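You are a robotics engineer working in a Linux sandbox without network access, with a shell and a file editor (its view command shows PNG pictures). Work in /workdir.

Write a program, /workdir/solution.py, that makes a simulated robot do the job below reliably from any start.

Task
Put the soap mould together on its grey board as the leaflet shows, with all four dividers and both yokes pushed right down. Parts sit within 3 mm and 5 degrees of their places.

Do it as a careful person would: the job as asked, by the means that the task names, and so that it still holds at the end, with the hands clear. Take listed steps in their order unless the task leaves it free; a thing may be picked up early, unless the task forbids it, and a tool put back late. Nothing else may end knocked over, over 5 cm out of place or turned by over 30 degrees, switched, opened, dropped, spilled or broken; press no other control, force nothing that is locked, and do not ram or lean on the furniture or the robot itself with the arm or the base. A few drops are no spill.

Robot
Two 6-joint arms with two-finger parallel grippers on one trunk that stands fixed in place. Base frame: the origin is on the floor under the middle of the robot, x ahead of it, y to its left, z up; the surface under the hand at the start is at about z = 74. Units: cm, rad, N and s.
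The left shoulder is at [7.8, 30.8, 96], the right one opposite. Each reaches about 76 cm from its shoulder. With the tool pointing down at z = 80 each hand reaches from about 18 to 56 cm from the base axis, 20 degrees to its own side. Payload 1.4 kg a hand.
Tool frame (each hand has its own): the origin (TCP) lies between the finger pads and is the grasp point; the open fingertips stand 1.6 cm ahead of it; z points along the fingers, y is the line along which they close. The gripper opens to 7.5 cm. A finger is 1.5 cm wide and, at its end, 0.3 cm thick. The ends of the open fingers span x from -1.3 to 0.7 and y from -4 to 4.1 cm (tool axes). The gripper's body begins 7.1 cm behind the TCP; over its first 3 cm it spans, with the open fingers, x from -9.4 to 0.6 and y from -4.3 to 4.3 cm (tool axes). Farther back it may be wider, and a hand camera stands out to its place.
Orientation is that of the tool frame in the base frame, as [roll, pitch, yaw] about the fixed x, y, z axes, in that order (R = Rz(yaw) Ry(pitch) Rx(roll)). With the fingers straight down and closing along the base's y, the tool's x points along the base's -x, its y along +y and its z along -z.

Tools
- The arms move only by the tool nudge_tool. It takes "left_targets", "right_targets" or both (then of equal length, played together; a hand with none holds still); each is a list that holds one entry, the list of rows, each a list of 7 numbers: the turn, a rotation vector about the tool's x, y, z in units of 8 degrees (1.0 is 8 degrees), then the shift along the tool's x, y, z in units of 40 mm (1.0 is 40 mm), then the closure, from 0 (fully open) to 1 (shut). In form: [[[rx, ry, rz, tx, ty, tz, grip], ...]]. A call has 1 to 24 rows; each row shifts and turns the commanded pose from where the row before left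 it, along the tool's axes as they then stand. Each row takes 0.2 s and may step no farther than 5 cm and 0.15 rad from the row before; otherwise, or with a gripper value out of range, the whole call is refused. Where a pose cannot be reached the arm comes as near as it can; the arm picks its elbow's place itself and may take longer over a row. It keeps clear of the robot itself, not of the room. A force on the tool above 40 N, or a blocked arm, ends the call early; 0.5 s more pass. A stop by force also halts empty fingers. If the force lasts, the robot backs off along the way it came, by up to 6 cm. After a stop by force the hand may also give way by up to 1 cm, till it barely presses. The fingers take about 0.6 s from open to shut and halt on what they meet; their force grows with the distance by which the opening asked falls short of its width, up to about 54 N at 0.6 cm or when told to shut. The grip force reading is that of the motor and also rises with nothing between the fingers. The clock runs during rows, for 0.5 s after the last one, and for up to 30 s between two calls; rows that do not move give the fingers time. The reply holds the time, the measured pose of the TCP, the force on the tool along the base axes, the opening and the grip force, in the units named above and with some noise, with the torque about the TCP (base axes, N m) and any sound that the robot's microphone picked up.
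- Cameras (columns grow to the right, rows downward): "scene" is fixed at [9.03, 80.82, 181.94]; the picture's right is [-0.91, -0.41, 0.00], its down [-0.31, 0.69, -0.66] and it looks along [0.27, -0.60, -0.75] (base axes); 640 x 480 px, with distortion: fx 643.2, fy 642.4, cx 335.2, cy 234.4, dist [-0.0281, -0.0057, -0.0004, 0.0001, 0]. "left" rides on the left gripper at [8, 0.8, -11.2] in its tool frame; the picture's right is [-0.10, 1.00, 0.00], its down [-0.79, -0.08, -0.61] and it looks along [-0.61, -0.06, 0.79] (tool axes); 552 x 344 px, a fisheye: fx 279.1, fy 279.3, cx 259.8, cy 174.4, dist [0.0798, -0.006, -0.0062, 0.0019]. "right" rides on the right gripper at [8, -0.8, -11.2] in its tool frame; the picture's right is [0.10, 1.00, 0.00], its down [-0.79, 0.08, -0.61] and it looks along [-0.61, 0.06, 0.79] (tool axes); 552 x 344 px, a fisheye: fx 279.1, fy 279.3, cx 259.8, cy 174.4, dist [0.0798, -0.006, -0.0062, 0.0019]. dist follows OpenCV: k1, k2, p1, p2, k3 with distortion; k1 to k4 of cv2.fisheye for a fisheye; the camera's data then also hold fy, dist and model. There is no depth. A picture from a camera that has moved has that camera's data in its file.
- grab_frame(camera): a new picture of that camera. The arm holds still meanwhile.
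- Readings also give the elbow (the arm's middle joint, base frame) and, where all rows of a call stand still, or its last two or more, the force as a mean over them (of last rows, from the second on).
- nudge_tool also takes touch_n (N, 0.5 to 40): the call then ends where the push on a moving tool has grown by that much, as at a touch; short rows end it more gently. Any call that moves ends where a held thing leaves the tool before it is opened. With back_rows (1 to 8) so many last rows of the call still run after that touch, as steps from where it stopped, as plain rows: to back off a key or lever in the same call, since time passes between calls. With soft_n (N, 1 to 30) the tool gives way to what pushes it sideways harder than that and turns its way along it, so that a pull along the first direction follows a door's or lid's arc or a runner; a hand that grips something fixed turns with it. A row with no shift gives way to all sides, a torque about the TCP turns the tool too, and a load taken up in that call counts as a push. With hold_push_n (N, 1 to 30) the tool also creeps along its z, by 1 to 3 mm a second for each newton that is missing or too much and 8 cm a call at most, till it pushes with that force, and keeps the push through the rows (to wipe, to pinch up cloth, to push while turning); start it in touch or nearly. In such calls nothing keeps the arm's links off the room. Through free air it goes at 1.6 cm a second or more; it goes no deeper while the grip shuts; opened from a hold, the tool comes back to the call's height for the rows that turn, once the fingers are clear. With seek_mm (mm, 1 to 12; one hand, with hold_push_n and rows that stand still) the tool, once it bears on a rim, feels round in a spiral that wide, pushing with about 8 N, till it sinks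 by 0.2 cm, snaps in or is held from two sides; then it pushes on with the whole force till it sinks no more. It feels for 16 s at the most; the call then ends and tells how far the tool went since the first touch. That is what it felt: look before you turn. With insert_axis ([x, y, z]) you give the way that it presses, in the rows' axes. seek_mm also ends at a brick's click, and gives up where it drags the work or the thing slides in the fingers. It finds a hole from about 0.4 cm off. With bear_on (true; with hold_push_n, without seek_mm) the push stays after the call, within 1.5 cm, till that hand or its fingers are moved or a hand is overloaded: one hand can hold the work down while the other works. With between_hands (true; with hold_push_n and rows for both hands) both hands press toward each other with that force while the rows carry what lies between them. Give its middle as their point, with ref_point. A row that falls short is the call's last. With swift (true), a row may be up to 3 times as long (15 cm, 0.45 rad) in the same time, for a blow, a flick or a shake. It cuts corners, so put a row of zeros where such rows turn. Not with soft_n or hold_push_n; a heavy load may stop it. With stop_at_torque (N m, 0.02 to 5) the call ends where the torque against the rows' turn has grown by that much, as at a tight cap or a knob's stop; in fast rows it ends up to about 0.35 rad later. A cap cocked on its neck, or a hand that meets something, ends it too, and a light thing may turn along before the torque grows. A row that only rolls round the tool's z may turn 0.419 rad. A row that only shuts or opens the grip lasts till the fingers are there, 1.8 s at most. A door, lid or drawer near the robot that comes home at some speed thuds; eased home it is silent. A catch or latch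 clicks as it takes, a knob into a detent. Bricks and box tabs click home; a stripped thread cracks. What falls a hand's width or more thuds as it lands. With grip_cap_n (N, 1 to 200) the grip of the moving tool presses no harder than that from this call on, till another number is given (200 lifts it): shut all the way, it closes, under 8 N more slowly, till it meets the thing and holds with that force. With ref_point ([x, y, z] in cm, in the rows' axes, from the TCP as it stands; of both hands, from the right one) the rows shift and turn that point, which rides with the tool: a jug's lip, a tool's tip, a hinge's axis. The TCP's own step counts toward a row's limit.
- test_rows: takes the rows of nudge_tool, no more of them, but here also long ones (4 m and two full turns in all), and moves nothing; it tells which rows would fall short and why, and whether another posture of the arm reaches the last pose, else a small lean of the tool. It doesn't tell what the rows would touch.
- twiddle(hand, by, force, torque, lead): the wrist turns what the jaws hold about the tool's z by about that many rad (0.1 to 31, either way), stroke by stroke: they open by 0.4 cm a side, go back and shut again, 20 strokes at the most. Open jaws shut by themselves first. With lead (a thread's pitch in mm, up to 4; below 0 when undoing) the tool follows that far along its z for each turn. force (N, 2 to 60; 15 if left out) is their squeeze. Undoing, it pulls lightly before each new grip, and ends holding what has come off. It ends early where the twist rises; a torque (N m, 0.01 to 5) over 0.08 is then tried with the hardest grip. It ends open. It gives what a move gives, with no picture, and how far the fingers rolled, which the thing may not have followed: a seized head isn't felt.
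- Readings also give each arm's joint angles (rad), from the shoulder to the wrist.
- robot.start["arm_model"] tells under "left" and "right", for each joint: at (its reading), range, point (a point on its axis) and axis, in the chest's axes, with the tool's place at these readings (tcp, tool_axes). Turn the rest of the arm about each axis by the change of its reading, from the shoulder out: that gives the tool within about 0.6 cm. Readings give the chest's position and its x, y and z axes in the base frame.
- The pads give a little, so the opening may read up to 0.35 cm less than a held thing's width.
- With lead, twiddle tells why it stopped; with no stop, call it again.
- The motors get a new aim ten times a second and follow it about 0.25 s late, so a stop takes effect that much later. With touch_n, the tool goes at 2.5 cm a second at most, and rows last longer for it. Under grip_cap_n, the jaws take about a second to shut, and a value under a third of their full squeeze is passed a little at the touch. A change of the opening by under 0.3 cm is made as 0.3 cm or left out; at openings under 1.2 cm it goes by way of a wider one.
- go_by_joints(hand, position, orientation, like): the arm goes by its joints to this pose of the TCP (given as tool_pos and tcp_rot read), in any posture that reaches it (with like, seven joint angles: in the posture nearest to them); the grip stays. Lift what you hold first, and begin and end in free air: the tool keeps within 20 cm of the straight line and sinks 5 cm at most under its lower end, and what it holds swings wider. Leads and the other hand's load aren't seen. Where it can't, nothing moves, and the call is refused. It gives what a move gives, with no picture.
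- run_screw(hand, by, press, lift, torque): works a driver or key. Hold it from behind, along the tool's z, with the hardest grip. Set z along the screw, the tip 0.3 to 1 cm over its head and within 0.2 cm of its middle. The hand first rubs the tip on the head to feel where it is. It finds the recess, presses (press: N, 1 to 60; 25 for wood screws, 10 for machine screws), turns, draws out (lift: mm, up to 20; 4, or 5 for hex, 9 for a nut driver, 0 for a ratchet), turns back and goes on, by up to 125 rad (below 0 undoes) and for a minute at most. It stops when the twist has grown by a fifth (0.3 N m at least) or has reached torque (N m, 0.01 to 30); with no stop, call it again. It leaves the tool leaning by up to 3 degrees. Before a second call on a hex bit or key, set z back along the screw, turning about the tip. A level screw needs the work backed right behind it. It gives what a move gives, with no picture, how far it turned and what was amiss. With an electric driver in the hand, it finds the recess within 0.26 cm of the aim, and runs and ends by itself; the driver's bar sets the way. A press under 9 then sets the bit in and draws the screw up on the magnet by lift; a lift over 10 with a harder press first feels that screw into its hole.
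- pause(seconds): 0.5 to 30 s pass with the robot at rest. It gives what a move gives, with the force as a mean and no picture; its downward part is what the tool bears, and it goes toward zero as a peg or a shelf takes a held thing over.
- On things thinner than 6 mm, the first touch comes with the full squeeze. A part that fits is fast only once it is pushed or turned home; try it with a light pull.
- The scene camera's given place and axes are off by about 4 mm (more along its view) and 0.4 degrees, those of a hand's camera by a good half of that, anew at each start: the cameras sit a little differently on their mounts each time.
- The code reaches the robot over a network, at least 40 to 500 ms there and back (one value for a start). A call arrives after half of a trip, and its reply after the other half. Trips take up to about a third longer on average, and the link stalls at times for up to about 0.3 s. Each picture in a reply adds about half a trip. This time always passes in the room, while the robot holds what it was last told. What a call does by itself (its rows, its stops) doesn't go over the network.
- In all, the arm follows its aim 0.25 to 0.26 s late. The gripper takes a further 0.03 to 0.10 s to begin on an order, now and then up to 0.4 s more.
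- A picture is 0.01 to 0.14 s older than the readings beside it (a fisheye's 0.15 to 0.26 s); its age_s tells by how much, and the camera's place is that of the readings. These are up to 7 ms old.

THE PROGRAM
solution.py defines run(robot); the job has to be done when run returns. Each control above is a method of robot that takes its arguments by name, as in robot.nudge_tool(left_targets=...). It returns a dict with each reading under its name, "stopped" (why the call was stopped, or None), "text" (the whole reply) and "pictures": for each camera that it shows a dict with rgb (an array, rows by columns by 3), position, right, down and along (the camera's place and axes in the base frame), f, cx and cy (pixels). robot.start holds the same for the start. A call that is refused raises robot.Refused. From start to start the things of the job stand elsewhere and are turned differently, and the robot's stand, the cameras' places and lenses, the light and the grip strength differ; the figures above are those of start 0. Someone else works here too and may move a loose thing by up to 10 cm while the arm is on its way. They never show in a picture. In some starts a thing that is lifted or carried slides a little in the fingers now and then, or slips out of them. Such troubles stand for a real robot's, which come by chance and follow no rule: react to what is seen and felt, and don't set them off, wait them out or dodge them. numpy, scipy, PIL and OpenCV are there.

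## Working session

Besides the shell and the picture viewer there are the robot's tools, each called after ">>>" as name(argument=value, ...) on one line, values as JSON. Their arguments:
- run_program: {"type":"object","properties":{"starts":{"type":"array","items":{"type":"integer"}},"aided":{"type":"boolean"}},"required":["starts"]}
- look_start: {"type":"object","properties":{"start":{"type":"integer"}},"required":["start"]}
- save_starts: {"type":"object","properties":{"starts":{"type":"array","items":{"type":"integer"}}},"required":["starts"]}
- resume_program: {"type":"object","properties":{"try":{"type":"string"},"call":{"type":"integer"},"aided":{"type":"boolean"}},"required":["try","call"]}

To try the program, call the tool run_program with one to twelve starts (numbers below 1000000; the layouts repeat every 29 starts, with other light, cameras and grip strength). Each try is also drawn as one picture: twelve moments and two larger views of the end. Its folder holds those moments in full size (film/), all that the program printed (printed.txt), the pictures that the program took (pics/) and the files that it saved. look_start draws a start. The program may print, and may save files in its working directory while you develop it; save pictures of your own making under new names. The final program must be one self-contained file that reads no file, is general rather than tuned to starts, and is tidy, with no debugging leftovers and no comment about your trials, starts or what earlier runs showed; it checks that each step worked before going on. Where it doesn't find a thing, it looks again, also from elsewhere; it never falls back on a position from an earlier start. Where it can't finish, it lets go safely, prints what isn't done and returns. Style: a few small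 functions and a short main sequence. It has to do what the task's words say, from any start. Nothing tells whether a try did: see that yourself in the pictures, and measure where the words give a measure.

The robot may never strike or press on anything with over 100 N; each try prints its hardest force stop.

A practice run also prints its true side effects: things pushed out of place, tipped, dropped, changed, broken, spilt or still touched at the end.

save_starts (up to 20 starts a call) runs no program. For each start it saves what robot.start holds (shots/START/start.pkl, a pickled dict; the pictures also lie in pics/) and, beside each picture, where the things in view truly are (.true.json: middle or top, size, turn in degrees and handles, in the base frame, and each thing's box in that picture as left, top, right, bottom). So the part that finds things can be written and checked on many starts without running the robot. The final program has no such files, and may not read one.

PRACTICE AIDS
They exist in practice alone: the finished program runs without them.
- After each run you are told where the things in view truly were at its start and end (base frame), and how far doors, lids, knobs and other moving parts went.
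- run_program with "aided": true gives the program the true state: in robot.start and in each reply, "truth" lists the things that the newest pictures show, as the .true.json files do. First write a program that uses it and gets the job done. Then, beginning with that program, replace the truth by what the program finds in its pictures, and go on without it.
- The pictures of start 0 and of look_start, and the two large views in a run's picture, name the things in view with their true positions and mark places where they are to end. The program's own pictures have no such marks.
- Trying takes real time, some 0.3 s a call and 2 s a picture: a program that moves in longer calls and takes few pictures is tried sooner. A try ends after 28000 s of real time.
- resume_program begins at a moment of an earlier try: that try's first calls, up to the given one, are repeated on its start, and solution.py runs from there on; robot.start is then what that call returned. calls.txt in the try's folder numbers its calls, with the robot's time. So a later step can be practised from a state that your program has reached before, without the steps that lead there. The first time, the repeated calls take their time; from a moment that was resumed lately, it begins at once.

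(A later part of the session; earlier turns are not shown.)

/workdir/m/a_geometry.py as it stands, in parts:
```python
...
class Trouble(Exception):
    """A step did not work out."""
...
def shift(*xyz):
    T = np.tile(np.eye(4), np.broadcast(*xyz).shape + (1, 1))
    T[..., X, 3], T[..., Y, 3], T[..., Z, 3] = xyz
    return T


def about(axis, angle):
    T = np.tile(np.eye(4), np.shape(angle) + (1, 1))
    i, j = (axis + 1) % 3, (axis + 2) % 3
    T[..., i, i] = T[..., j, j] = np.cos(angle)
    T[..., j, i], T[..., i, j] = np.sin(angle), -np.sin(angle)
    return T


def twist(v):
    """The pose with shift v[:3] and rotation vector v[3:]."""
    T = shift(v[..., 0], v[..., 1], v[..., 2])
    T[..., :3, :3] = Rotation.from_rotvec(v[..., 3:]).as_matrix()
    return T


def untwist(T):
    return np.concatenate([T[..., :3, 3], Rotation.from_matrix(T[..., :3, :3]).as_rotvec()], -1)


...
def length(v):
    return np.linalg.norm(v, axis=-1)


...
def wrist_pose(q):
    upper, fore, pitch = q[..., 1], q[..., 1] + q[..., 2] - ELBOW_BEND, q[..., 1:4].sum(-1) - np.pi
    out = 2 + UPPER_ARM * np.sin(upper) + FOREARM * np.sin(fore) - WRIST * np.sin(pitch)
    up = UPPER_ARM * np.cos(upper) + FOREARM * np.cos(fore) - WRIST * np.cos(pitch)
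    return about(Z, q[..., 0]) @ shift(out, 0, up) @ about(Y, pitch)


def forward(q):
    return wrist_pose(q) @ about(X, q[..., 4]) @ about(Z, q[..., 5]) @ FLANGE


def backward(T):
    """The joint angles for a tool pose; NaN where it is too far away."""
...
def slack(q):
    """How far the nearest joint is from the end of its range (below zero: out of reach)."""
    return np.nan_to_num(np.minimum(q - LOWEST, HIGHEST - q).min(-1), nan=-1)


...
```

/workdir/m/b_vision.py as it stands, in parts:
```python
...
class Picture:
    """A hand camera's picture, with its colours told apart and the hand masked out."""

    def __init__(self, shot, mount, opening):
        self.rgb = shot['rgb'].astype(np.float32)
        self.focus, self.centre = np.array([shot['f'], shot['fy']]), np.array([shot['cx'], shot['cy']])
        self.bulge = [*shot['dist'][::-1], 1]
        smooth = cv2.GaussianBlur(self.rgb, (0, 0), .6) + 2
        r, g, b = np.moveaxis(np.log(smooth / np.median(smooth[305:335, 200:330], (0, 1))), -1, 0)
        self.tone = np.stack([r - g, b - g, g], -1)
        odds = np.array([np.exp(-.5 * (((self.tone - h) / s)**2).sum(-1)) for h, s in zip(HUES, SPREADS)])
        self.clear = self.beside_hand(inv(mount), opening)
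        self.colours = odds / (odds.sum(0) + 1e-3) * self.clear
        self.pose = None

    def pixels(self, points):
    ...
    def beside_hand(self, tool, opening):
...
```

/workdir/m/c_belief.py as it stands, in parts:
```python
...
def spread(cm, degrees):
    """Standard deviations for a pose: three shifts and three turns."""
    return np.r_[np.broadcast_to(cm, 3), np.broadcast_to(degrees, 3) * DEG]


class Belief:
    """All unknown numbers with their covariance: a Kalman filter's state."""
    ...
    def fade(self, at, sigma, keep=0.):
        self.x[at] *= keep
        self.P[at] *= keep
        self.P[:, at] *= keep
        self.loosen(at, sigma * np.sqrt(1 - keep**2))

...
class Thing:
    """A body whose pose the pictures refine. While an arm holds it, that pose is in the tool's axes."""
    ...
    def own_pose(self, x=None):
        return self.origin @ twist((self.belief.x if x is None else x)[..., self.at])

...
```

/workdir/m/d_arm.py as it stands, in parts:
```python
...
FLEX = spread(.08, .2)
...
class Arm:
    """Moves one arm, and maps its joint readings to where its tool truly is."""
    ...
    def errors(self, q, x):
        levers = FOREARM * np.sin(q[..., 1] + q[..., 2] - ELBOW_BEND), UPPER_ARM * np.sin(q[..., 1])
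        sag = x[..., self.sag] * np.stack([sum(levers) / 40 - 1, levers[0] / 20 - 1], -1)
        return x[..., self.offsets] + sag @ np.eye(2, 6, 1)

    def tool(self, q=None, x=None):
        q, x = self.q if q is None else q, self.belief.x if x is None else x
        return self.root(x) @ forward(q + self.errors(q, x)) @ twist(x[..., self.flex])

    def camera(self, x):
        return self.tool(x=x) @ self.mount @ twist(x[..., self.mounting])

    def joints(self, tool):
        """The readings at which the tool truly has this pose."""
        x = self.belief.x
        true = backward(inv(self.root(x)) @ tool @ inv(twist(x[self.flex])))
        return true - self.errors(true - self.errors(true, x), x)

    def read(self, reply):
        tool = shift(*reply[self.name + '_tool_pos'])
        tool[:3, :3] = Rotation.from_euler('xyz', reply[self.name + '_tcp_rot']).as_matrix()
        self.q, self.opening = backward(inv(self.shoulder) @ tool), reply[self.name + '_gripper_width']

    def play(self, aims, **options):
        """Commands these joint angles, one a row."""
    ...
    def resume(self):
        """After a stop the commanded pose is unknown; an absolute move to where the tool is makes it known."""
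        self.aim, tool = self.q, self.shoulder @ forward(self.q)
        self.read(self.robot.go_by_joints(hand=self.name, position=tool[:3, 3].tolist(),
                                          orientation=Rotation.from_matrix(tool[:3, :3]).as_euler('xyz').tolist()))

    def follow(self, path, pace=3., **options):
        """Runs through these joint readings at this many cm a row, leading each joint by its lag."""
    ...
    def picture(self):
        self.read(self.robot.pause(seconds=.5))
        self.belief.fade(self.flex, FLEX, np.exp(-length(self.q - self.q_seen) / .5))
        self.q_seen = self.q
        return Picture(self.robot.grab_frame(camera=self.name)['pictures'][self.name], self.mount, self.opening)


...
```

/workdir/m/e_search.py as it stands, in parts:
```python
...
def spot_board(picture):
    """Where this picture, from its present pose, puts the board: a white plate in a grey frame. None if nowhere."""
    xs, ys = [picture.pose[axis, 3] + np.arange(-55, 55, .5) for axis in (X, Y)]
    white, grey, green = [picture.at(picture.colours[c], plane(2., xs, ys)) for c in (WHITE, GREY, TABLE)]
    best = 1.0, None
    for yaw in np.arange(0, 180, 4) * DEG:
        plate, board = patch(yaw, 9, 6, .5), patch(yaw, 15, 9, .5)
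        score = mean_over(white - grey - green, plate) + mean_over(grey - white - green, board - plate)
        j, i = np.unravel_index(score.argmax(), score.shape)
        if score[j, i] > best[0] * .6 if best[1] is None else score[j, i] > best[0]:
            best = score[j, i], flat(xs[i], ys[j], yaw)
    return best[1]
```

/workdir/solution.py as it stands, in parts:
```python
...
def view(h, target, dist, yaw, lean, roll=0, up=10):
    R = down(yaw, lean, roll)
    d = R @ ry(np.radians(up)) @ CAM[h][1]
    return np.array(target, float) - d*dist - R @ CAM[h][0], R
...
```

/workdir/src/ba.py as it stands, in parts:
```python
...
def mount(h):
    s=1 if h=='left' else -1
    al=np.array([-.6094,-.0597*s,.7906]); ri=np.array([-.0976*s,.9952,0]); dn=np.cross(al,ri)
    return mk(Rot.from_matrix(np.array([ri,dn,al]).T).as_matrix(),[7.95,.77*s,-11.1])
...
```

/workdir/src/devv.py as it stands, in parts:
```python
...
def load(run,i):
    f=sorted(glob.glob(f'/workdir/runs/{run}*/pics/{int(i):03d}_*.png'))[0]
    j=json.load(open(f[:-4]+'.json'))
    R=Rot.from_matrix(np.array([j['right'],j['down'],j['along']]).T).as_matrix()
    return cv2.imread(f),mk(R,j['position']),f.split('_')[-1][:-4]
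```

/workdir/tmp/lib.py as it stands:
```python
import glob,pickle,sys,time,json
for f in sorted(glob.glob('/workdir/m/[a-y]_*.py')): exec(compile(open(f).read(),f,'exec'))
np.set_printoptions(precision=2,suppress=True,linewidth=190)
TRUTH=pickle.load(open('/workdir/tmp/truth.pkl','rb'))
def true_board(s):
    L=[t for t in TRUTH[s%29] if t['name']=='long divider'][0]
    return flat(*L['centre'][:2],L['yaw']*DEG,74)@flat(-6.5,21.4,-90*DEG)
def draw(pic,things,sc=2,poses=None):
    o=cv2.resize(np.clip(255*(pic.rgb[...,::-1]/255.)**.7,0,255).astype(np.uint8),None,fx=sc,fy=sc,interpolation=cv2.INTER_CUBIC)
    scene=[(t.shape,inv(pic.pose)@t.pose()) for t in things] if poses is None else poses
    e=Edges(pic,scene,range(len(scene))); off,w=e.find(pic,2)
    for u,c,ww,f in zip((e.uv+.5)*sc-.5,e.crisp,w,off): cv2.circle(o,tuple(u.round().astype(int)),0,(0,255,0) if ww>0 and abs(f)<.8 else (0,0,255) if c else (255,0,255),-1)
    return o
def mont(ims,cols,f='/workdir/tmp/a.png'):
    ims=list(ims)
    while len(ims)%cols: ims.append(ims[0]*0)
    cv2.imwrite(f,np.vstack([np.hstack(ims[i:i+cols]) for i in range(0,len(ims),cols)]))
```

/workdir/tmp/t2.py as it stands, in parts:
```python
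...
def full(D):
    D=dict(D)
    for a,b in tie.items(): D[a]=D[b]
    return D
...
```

View /workdir/tmp/a.png

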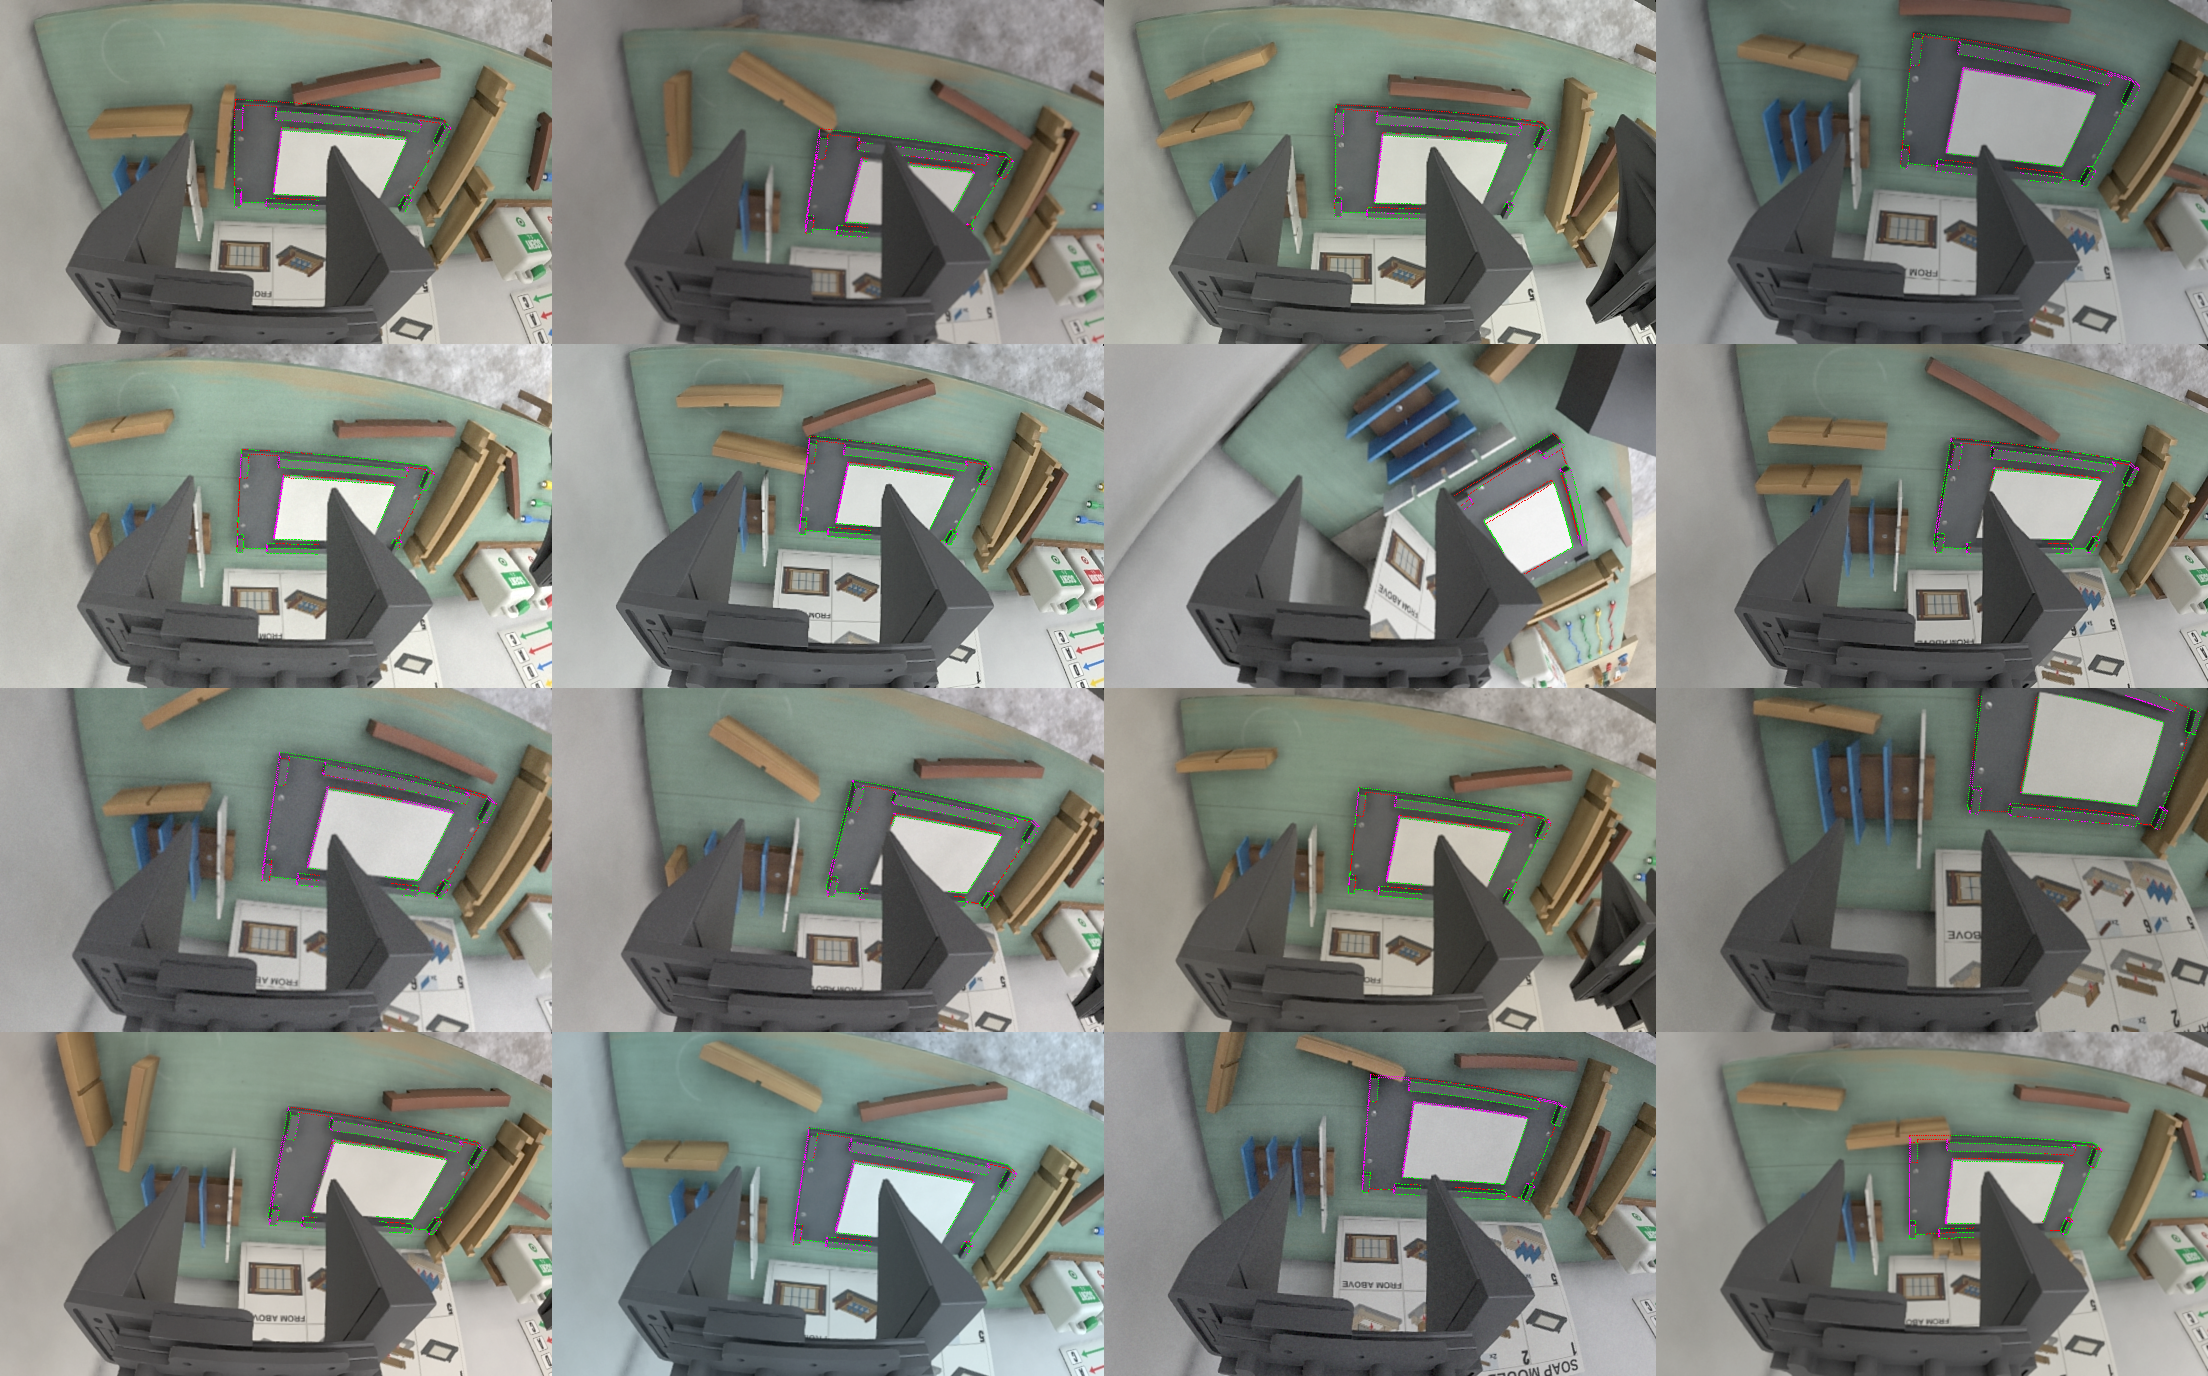

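```bash
cd /workdir/m && python3 - <<'E'
import re
s=open('b_vision.py').read()
s=s.replace("""    def __init__(self, shot, mount, opening):
        self.rgb""","""    def __init__(self, shot, arm):
        self.arm, self.q, self.pose = arm, arm.q, None
        self.rgb""").replace("self.beside_hand(inv(mount), opening)","self.beside_hand(inv(arm.mount), arm.opening)").replace("""* self.clear
        self.pose = None
""","""* self.clear
""")
open('b_vision.py','w').write(s)
s=open('d_arm.py').read()
s=s.replace("""    def camera(self, x):
        return self.tool(x=x) @""","""    def camera(self, q, x):
        return self.tool(q, x) @""")
s=s.replace("""        self.belief.fade(self.flex, FLEX, np.exp(-length(self.q - self.q_seen) / .5))
        self.q_seen = self.q
        return Picture(self.robot.grab_frame(camera=self.name)['pictures'][self.name], self.mount, self.opening)
""","""        return Picture(self.robot.grab_frame(camera=self.name)['pictures'][self.name], self)

    def relax(self, q):
        \"\"\"What a picture told about the arm's flex holds less the farther the arm has moved since.\"\"\"
        self.belief.fade(self.flex, FLEX, np.exp(-length(q - self.q_seen) / .5 - .002))
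        self.q_seen = q
""")
open('d_arm.py','w').write(s)
s=open('e_search.py').read()
s=s.replace("best = 1.0, None","best = .6, None").replace("if score[j, i] > best[0] * .6 if best[1] is None else score[j, i] > best[0]:","if score[j, i] > best[0]:")
open('e_search.py','w').write(s)
E
cat > f_world.py <<'E'
# ---------------------------------------------------------------- the table as the robot knows it

TABLE_HEIGHT = 74
TALLEST = 18.5
BEAM = np.array([(-15, 14.5), (-45, 45), (80, 92)])
PARKED_HAND = np.array([(-10, 10), (-6, 6), (-30, 2)])
FIELD_X, FIELD_Y, FIELD_Z = np.arange(-66, 67), np.arange(-40, 41), np.arange(46)


def box_distance(points, box):
    outside = abs(points - box.mean(1)) - (box[:, 1] - box[:, 0]) / 2
    return length(np.maximum(outside, 0)) + np.minimum(outside.max(-1), 0)


class World:
    def __init__(self, robot):
        self.belief = Belief()
        self.stand = Thing(self.belief, None, shift(0, 0, -TABLE_HEIGHT), spread((3, 3, .3), (.01, .01, 5)))
        self.arms = [Arm(robot, name, self.stand) for name in SHOULDERS]
        self.board = [Thing(self.belief, shape, np.eye(4), FIXED) for shape in (BOARD, PLATE)]
        self.parts = []
        self.set_heights(np.full((len(FIELD_Y), len(FIELD_X)), TALLEST))

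    def set_heights(self, heights):
        """Takes the heights of all that isn't part of the job, and keeps the distance to it."""
        solid = FIELD_Z < heights.T[..., None]
        self.heights = heights
        self.field = ndimage.distance_transform_edt(~solid) - ndimage.distance_transform_edt(solid) - .5

    def distance(self, points, arm, ignore=()):
        """From each point to the nearest thing other than this arm and its load."""
        corner = FIELD_X[0], FIELD_Y[0], 0
        room = ndimage.map_coordinates(self.field, (points - corner).T, order=1, mode='nearest')
        boxes = [(self.stand.pose(), BEAM)] + [(a.tool(), PARKED_HAND) for a in self.arms if a is not arm]
        for pose, box in boxes:
            room = np.minimum(room, box_distance(put(inv(pose), points), box))
        low = points[:, Z] < 12
        boxes = [(np.eye(4), box) for thing in self.board for box in thing.shape.boxes]
        boxes += [(p.pose(), p.shape.bounds) for p in self.parts if not p.holder and p not in ignore]
        near = [box_distance(put(inv(pose), points[low]), box) for pose, box in boxes]
        room[low] = np.min(near + [room[low], points[low, Z]], 0)
        return room

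    def learn(self, picture, reach=12, trust=1., start=None):
        """Corrects the arm's model and the poses of all things in view. Tells whether the picture fitted."""
        things, belief, arm = self.board + self.parts, self.belief, picture.arm

        def poses_for(x):
            eye = inv(arm.camera(picture.q, x))
            return np.array([eye @ t.pose(x) for t in things])

        arm.relax(picture.q)
        known = inv(belief.P)
        x, H, due, match = fit(picture, [t.shape for t in things], poses_for, belief.x if start is None else start,
                               (belief.x, known), range(len(things)), reach)
        for thing, count, share in zip(things, due, match):
            thing.shown, thing.match = count, share
        fitted = due @ match > max(40, .35 * due.sum())
        if fitted:
            belief.x, belief.P = x, inv(known + trust * (H - known))
        picture.pose = arm.camera(picture.q, belief.x)
        return fitted

    def find_board(self, picture, first):
        """Ties an arm to the board by a picture that shows it. The first one sets the world's axes."""
        arm, start, origin = picture.arm, self.belief.x.copy(), self.stand.origin
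        picture.pose = arm.camera(picture.q, start)
        board = spot_board(picture)
        if board is None:
            return False
        away = board[:3, 3] - self.stand.pose()[:3, 3] if first else np.eye(3)[Y]
        board = board @ about(Z, np.pi * (board[:2, Y] @ away[:2] < 0))
        if first:
            self.stand.origin = inv(board) @ origin
        else:
            root = arm.root(start)
            start[arm.footing] = untwist(twist(start[arm.footing]) @ inv(root) @ inv(board) @ root)
        if self.learn(picture, 30, .003, start):
            return True
        self.stand.origin = origin
        return False


E
cat > g_plan.py <<'E'
# ---------------------------------------------------------------- planning motions

def hand_balls(gap, step):
    """The hand as balls (x, y, z, radius) in the tool's axes, with their safety margins."""
    balls = []
    for z in np.arange(1.6, -6, -2 * step):
        x0, thick = [np.interp(-z, -FINGER[:, 0], FINGER[:, i]) for i in (1, 2)]
        balls += [(x, side * (gap / 2 + thick), z, .1) for side in (-1, 1)
                  for x in np.linspace(x0, .6, 2 + int((.6 - x0) / step / (1 if z > -2 else 2)))]
    balls += [(x, y, -8, 1.8) for x in (-8.5, -4.4, -.3) for y in (-3.5, 0, 3.5)]
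    balls += [(8.3, 0, -11.6, 2.5), (4, 0, -12, 1.5), (-4.4, 0, -12, 4), (-4.4, 0, -16.6, 3.8)]
    return np.array(balls)


WRIST_BALLS = np.array([(3.5, 0, 0, 3.8), (6.5, 0, 0, 3.8), (0, 0, WRIST, 4.5)])


def load_balls(shape, pose):
    xs = np.linspace(-1, 1, int(shape.half_length) + 2) * shape.half_length
    corners = np.array(list(product(xs, [0], (.6, shape.height - .6))))
    return np.c_[put(pose, corners), np.full(len(corners), .8)]


def clearance(world, arm, q, balls, ignore=()):
    """The room that the hand has at each of these joint readings; -9 where it cannot be there."""
    room, fine = np.full(q.shape[:-1], -9.), slack(q) > 0
    if fine.any():
        q, x = q[fine], world.belief.x
        wrist = arm.root(x) @ wrist_pose(q + arm.errors(q, x))
        centres = np.hstack([put(arm.tool(q), balls[:, :3]), put(wrist, WRIST_BALLS[:, :3])])
        distance = world.distance(centres.reshape(-1, 3), arm, ignore).reshape(len(q), -1)
        room[fine] = (distance - np.r_[balls[:, 3], WRIST_BALLS[:, 3]]).min(1)
    return room


def route(world, arm, start, goal, balls):
    """Joint readings that lead from start to goal through two turning points, with as much room as can be found."""
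    ends, random = np.array([start, goal]), np.random.default_rng(0)
    tools, outward = forward(ends), np.c_[np.cos(ends[:, 0]), np.sin(ends[:, 0])]
    fractions = np.linspace(0, 1, 9)[1:, None, None, None]

    def rate(choices):
        """A choice moves each end inward and upward, and some way toward the other end."""
        inward, up, toward = np.moveaxis(choices, -1, 0)
        vias = backward(shift(-inward * outward[:, 0], -inward * outward[:, 1], up) @ tools)
        vias += toward[..., None] * np.array([vias[:, 1], vias[:, 0]]).swapaxes(0, 1) - toward[..., None] * vias
        points = np.concatenate([np.tile(start, (len(vias), 1, 1)), vias, np.tile(goal, (len(vias), 1, 1))], 1)
        legs = np.diff(points, axis=1)
        middle = points[:, 1] + np.linspace(0, 1, 17)[:, None, None] * legs[:, 1]
        samples = np.vstack([(points[:, :3:2] + fractions * legs[:, ::2]).swapaxes(1, 2).reshape(16, -1, 6), middle])
        room = clearance(world, arm, samples, balls)
        return np.exp(-room / .7).sum(0) + .3 * length(legs).sum(1), room.min(0), points[:, 1:]

    best = np.array([(0, 0, .3)] * 2)
    cost, room, path = [v[0] for v in rate(best[None])]
    for scale in (1, .6, .35) if room < 2.5 else ():
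        choices = best + scale * random.normal((2, 3, -.1), (5, 4, .15), (40, 2, 3))
        choices[..., 2] = np.clip(choices[..., 2], 0, .5)
        costs, rooms, paths = rate(choices)
        if costs.min() < cost:
            cost, room, path, best = [v[costs.argmin()] for v in (costs, rooms, paths, choices)]
    return path, room


def travel(world, arm, goal):
    balls = hand_balls(arm.gap, 1.5)
    if arm.load:
        balls = np.vstack([balls, load_balls(arm.load.shape, arm.load.own_pose())])
    path, room = route(world, arm, arm.q, goal, balls)
    if room < min(0, clearance(world, arm, np.array([arm.q, goal]), balls).min()) - .3:
        raise Trouble(f'no free way for the {arm.name} arm')
    arm.follow(path, 2.5 if arm.load else 4)


def viewpoint(world, arm, target, distance, turn=0.):
    """Joint readings from which the camera sees the target beyond the fingers, or None."""
    farther, lean, aside = np.array(list(product((1, 1.15, 1.3, 1.5), range(-20, 51, 5), range(-60, 61, 20)))).T
    way = target - arm.root(world.belief.x)[:3, 3]
    sight = about(Y, -20 * DEG)
    tools = (shift(*target) @ about(Z, np.arctan2(way[Y], way[X]) + turn + aside * DEG) @ about(Y, -lean * DEG) @ sight
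             @ shift(0, 0, distance * farther) @ inv(sight) @ DOWN @ shift(*-arm.mount[:3, 3]))
    q = arm.joints(tools)
    cost = abs(lean) / 20 + 4 * farther + abs(aside) / 40
    cost[(slack(q) < .05) | (clearance(world, arm, q, hand_balls(WIDE, 1.5)) < .7)] = np.inf
    return q[cost.argmin()] if np.isfinite(cost.min()) else None


def park(world, arm):
    """Takes the arm out of the other one's way."""
    goal = backward(shift(20, 0, 5) @ DOWN)
    goal[0] = 15 * DEG * np.sign(SHOULDERS[arm.name][Y]) * (arm.name == 'left')
    if length(arm.q - goal) > .2:
        travel(world, arm, goal)


E
cat > h_survey.py <<'E'
# ---------------------------------------------------------------- the survey

SURVEY = [(0, 0, 0), (10, -13, 30), (32, -14, 0), (33, 2, -30), (26, 12, 30), (4, 11, -20),
          (-12, -12, -30), (-32, -13, 0), (-38, 3, 30), (-28, 14, 0), (-18, 4, -40)]


def look(world, arm, target, distance=30, turn=0.):
    """A picture of the target, or None where this arm can't get one."""
    q = viewpoint(world, arm, np.array(target, float), distance, turn)
    if q is not None:
        for other in world.arms:
            if other is not arm:
                park(world, other)
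        travel(world, arm, q)
        return arm.picture()


def find_board(world, arm):
    """Looks from where the hand is, then round the table in front of the robot."""
    if world.find_board(arm.picture(), True):
        return
    for x, y in product((40, 52, 30), (-10, -35, 10)):
        picture = look(world, arm, (x, y, 0), 36)
        if picture and world.find_board(picture, True):
            return
    raise Trouble('the board was not found')


def nearest_arm(world, point):
    return min(world.arms, key=lambda arm: length(arm.root(world.belief.x)[:2, 3] - point[:2]))


def survey(world):
    right, left = world.arms
    find_board(world, right)
    pictures = []
    for arm in right, left:
        spots = [spot for spot in SURVEY if nearest_arm(world, np.array(spot)) is arm]
        if arm is left and spots:
            for turn in 0, -40, 40:
                picture = look(world, arm, (-3, 0, 0), 32, turn * DEG)
                if picture and world.find_board(picture, False):
                    pictures.append(picture)
                    break
        for x, y, turn in spots:
            picture = look(world, arm, (x, y, 2), 30, turn * DEG)
            if picture:
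                world.learn(picture, 20, .01)
                pictures.append(picture)
    return pictures


E
cat > ../tmp/devlog.py <<'E'


class _Log:
    def __init__(s, robot):
        s.robot, s.start, s.log, s.Refused = robot, robot.start, [], robot.Refused
    def __getattr__(s, name):
        def call(**k):
            r = getattr(s.robot, name)(**k)
            s.log.append((name, k, {a: ({c: {d: e for d, e in p.items() if d != 'rgb'} for c, p in b.items()} if a == 'pictures' else b) for a, b in r.items()}))
            return r
        return call


_run = run


def run(robot):
    import pickle, traceback, time
    np.set_printoptions(precision=2, suppress=True, linewidth=170)
    log = _Log(robot); t = time.process_time()
    try:
        _run(log)
    except Exception:
        traceback.print_exc()
    print('calls', len(log.log), 'pictures', sum(c[0] == 'grab_frame' for c in log.log), 'cpu', round(time.process_time() - t))
    pickle.dump((robot.start, log.log), open('log.pkl', 'wb'))
E
cat > ../tmp/x1.py <<'E'
def run(robot):
    world = World(robot)
    pictures = survey(world)
    print(len(pictures))
    a = world.arms[1]
    print(a.q, a.aim)
    a.resume()
    a.play(a.aim[None]); print(a.q, a.aim)
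E
cat > ../build.sh <<'E'
#!/bin/bash
# build.sh MAIN [final]
cd /workdir
cat m/[a-y]_*.py $1 > solution.py
[ -z "$2" ] && cat tmp/devlog.py >> solution.py
python3 -m py_compile solution.py && wc -l solution.py
E
chmod +x ../build.sh; ../build.sh tmp/x1.py
cat > ../tmp/fake.py <<'E'
class Fake:
    """ideal robot that shows its start picture"""
    Refused=Exception
    def __init__(s,n):
        s.start=pickle.load(open(f'/workdir/shots/{n}/start.pkl','rb')); s.T={}; s.r=dict(s.start); s.rows=0
        for h in SHOULDERS:
            T=shift(*s.start[h+'_tool_pos']); T[:3,:3]=Rotation.from_euler('xyz',s.start[h+'_tcp_rot']).as_matrix(); s.T[h]=T
    def nudge_tool(s,**k):
        for h in SHOULDERS:
            for r in k.get(h+'_targets',[[]])[0]:
                v=np.r_[np.array(r[3:6])*4,np.array(r[:3])*8*DEG]; assert length(v[:3])<=5 and length(v[3:])<=.15,v
                s.T[h]=s.T[h]@twist(v); s.rows+=1; s.r[h+'_gripper_width']=7.5*(1-r[6])
            s.r[h+'_tool_pos']=s.T[h][:3,3]; s.r[h+'_tcp_rot']=Rotation.from_matrix(s.T[h][:3,:3]).as_euler('xyz')
        return s.r
    def pause(s,**k): return s.r
    def grab_frame(s,camera): return s.start
E
cat > ../tmp/t5.py <<'E'
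exec(open('/workdir/tmp/lib.py').read()); exec(open('/workdir/tmp/fake.py').read())
for s in 0,11,6,15:
    R=Fake(s); w=World(R); find_board(w,w.arms[0]); t=time.time()
    for x,y,turn in SURVEY:
        a=nearest_arm(w,np.array([x,y])); p=look(w,a,(x,y,2),30,turn*DEG)
        print(s,(x,y),a.name,None if p is None else (a.q/DEG,R.T[a.name][:3,3],a.camera(a.q,w.belief.x)[:3,3]),R.rows)
    print(time.time()-t)
E
python3 ../tmp/t5.py
```

```text
792 solution.py
0 (0, 0) right (array([28.3 , 31.62, 71.79, 68.52,  1.82, -0.89]), array([ 41.01, -10.47,  94.23]), array([  7.98, -17.93,  29.41])) 15
0 (10, -13) right (array([22.  , 19.18, 83.75, 82.22,  1.04, 28.77]), array([ 34.39, -20.48,  97.68]), array([ 19.11, -20.93,  34.48])) 24
0 (32, -14) right (array([-14.76,  18.01,  85.5 ,  82.54,   1.92,  -2.09]), array([ 33.73, -36.56,  97.8 ]), array([ 28.12, -25.53,  34.55])) 37
0 (33, 2) right (array([ -3.55,  35.02,  65.38,  73.4 ,  -8.04, -37.09]), array([ 47.4 , -32.27,  94.62]), array([ 19.16, -11.79,  29.69])) 46
0 (26, 12) right (array([-11.2 ,  44.81,  43.75,  82.6 ,  14.32,  37.23]), array([ 50.64, -37.27,  96.92]), array([ 36.94, -10.56,  31.34])) 59
0 (4, 11) right (array([ 26.87,  45.77,  41.41,  80.31,  -8.  , -26.88]), array([47.62, -9.29, 97.19]), array([  2.08, -13.74,  31.46])) 71
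0 (-12, -12) left (array([-36.75,  22.7 ,  79.75,  73.19,  -3.1 , -31.49]), array([35.28,  9.88, 96.59]), array([-25.37, -16.22,  32.8 ])) 100
0 (-32, -13) left (array([-10.02,   8.06,  99.1 ,  73.96,   0.52,   1.9 ]), array([31.62, 25.48, 96.7 ]), array([-34.64, -24.29,  33.87])) 113
0 (-38, 3) left (array([ 0.83, 37.55, 57.33, 80.83,  3.22, 33.06]), array([47.16, 29.13, 96.48]), array([-31.01,  -9.2 ,  32.7 ])) 122
0 (-28, 14) left (array([-7.92, 48.56, 41.41, 74.95, -0.29,  0.36]), array([53.82, 23.24, 95.14]), array([-31.5 ,  -5.06,  29.68])) 132
0 (-18, 4) left (array([-16.28,  42.3 ,  48.47,  82.44,  -7.47, -44.2 ]), array([48.57, 18.49, 96.7 ]), array([-33.44,  -3.79,  32.14])) 142
0.9288549423217773
11 (0, 0) right (array([47.14,  8.87, 98.81, 60.44,  2.  , -0.18]), array([27.23, -6.24, 95.93]), array([ 11.32, -12.82,  31.27])) 25
11 (10, -13) right (array([ 51.23, -12.39, 116.58,  72.12,   1.29,  28.76]), array([ 19.41, -16.08,  97.3 ]), array([ 21.48, -16.13,  34.34])) 37
11 (32, -14) right (array([-17.7 , -24.86, 125.46,  77.11,   2.34,  -2.15]), array([ 18.3 , -33.05,  97.16]), array([ 27.  , -25.14,  34.44])) 53
11 (33, 2) right (array([ -8.87,  11.94,  92.95,  72.27,   1.3 , -30.4 ]), array([ 36.11, -32.08,  97.18]), array([24.83, -6.  , 34.05])) 62
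11 (26, 12) right (array([ 4.87, 31.86, 65.3 , 81.05,  2.33, 29.85]), array([ 43.91, -28.3 ,  97.09]), array([31.66,  2.02, 34.09])) 75
11 (4, 11) right (array([ 34.85,  35.75,  59.18,  77.4 ,  -0.66, -21.98]), array([39.23, -5.09, 96.9 ]), array([ 5.72, -3.13, 32.73])) 85
11 (-12, -12) left (array([-58.41,  -2.17, 109.9 ,  73.39,  -0.52, -28.55]), array([19.09, 12.42, 96.65]), array([-23.52, -11.88,  33.86])) 114
11 (-32, -13) left None 114
11 (-38, 3) left (array([ 11.36,   4.59, 101.92,  73.41,   0.52,  31.2 ]), array([31.49, 32.94, 97.03]), array([-30.89,  -5.75,  34.11])) 135
11 (-28, 14) left (array([-6.45, 29.69, 69.59, 81.73, -0.52,  0.52]), array([41.14, 25.83, 96.93]), array([-29.74,   2.56,  34.19])) 145
11 (-18, 4) left (array([-27.26,  11.82,  92.77,  74.73,   0.52, -38.97]), array([33.55, 19.08, 97.41]), array([-29.08,  -0.2 ,  34.52])) 157
0.7345569133758545
6 (0, 0) right (array([-0.25, 11.85, 93.34, 75.33, -2.37, -2.34]), array([ 34.03, -30.62,  97.21]), array([ 7.73, -8.65, 33.83])) 22
6 (10, -13) right (array([  7.56, -27.07, 125.71,  81.2 ,  -1.3 ,  26.19]), array([ 17.44, -30.81,  97.76]), array([ 21.8 , -15.64,  34.34])) 31
6 (32, -14) right (array([-89.87, -29.72, 126.82,  82.28,  -2.29,  -4.16]), array([  5.69, -39.83,  97.77]), array([ 22.89, -22.11,  34.4 ])) 51
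6 (33, 2) right (array([-67.9 ,   3.65, 101.03,  74.29,  -1.33, -31.67]), array([ 17.42, -52.98,  97.79]), array([23.39, -4.3 , 34.21])) 60
6 (26, 12) right (array([-49.88,  19.26,  82.35,  78.55,  -2.42,  28.44]), array([ 24.48, -56.24,  97.94]), array([30.61,  1.45, 34.29])) 73
6 (4, 11) right (array([-16.54,  28.29,  69.83,  82.23,  -1.36, -21.68]), array([ 40.27, -38.89,  97.68]), array([ 5.06, -0.65, 34.22])) 83
6 (-12, -12) right (array([ 27.46,  19.05,  81.9 ,  77.86,  -2.25, -31.42]), array([ 34.14, -13.52,  98.  ]), array([ -4.14, -21.09,  34.4 ])) 94
6 (-32, -13) left (array([-34.57,  36.97,  61.38,  66.57,   0.8 ,   1.55]), array([43.12,  4.58, 95.11]), array([-27.82, -31.9 ,  29.75])) 117
6 (-38, 3) right (array([11.68, 55.49, 24.77, 79.46, 14.47, 37.53]), array([ 56.61, -17.94,  97.12]), array([-11.13,   6.03,  28.92])) 145
6 (-28, 14) right (array([ 8.98, 42.04, 43.86, 72.87, -2.69, -1.7 ]), array([ 53.8 , -23.09,  99.35]), array([-7.85, -1.04, 32.07])) 155
6 (-18, 4) right (array([ 16.66,  37.52,  55.03,  80.34,  -9.45, -46.13]), array([ 46.91, -17.34,  97.32]), array([-13.25, -12.99,  32.12])) 164
0.8074090480804443
15 (0, 0) right (array([29.15, 27.49, 72.69, 74.03, -2.19, -1.65]), array([ 38.91, -12.21,  96.66]), array([  5.36, -13.04,  32.83])) 16
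15 (10, -13) right (array([ 20.26,  -1.4 , 107.04,  72.92,  -1.04,  27.44]), array([ 28.62, -24.12,  97.5 ]), array([ 18.24, -21.72,  34.29])) 26
15 (32, -14) right (array([-25.43,   7.36,  98.21,  74.47,  -2.01,  -3.04]), array([ 29.49, -41.55,  97.37]), array([ 25.91, -23.81,  34.37])) 39
15 (33, 2) right (array([-13.69,  35.51,  59.97,  80.41,  -4.76, -34.21]), array([ 45.5 , -38.5 ,  96.75]), array([21.36, -6.68, 32.9 ])) 48
15 (26, 12) right (array([-8.14, 47.16, 41.3 , 83.22,  4.39, 32.07]), array([ 50.87, -37.48,  96.17]), array([31.55, -4.03, 31.4 ])) 61
15 (4, 11) right (array([ 22.73,  44.17,  44.94,  80.29,  -6.07, -24.64]), array([ 47.75, -12.42,  96.87]), array([ 1.87, -6.26, 32.03])) 71
15 (-12, -12) left (array([-46.5 ,  11.47,  96.58,  64.76,  -6.09, -34.1 ]), array([28.39,  7.4 , 95.54]), array([-28.93, -13.25,  31.14])) 100
15 (-32, -13) left (array([-25.69,  -6.56, 112.24,  73.64,   0.52,   2.33]), array([24.08, 21.28, 97.31]), array([-37.91, -23.42,  34.3 ])) 113
15 (-38, 3) left (array([-3.8 , 25.66, 75.48, 79.87, -0.52, 31.04]), array([40.19, 25.32, 97.02]), array([-33.7 ,  -7.71,  34.25])) 123
15 (-28, 14) left (array([-14.22,  38.78,  56.57,  74.58,   0.7 ,   0.5 ]), array([48.06, 19.52, 95.85]), array([-33.24,  -1.97,  31.36])) 132
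15 (-18, 4) left (array([-27.75,  37.88,  58.14,  81.34,  -3.83, -41.88]), array([43.16, 12.51, 95.93]), array([-31.71,   0.26,  32.32])) 144
0.8981149196624756
```

```bash
cd /workdir; python3 - <<'E'
exec(open('/workdir/tmp/lib.py').read())
print(backward(shift(20,0,5)@DOWN)/DEG)
E
```

```text
[  0.    -5.81 103.28  82.53  -0.     0.  ]
```

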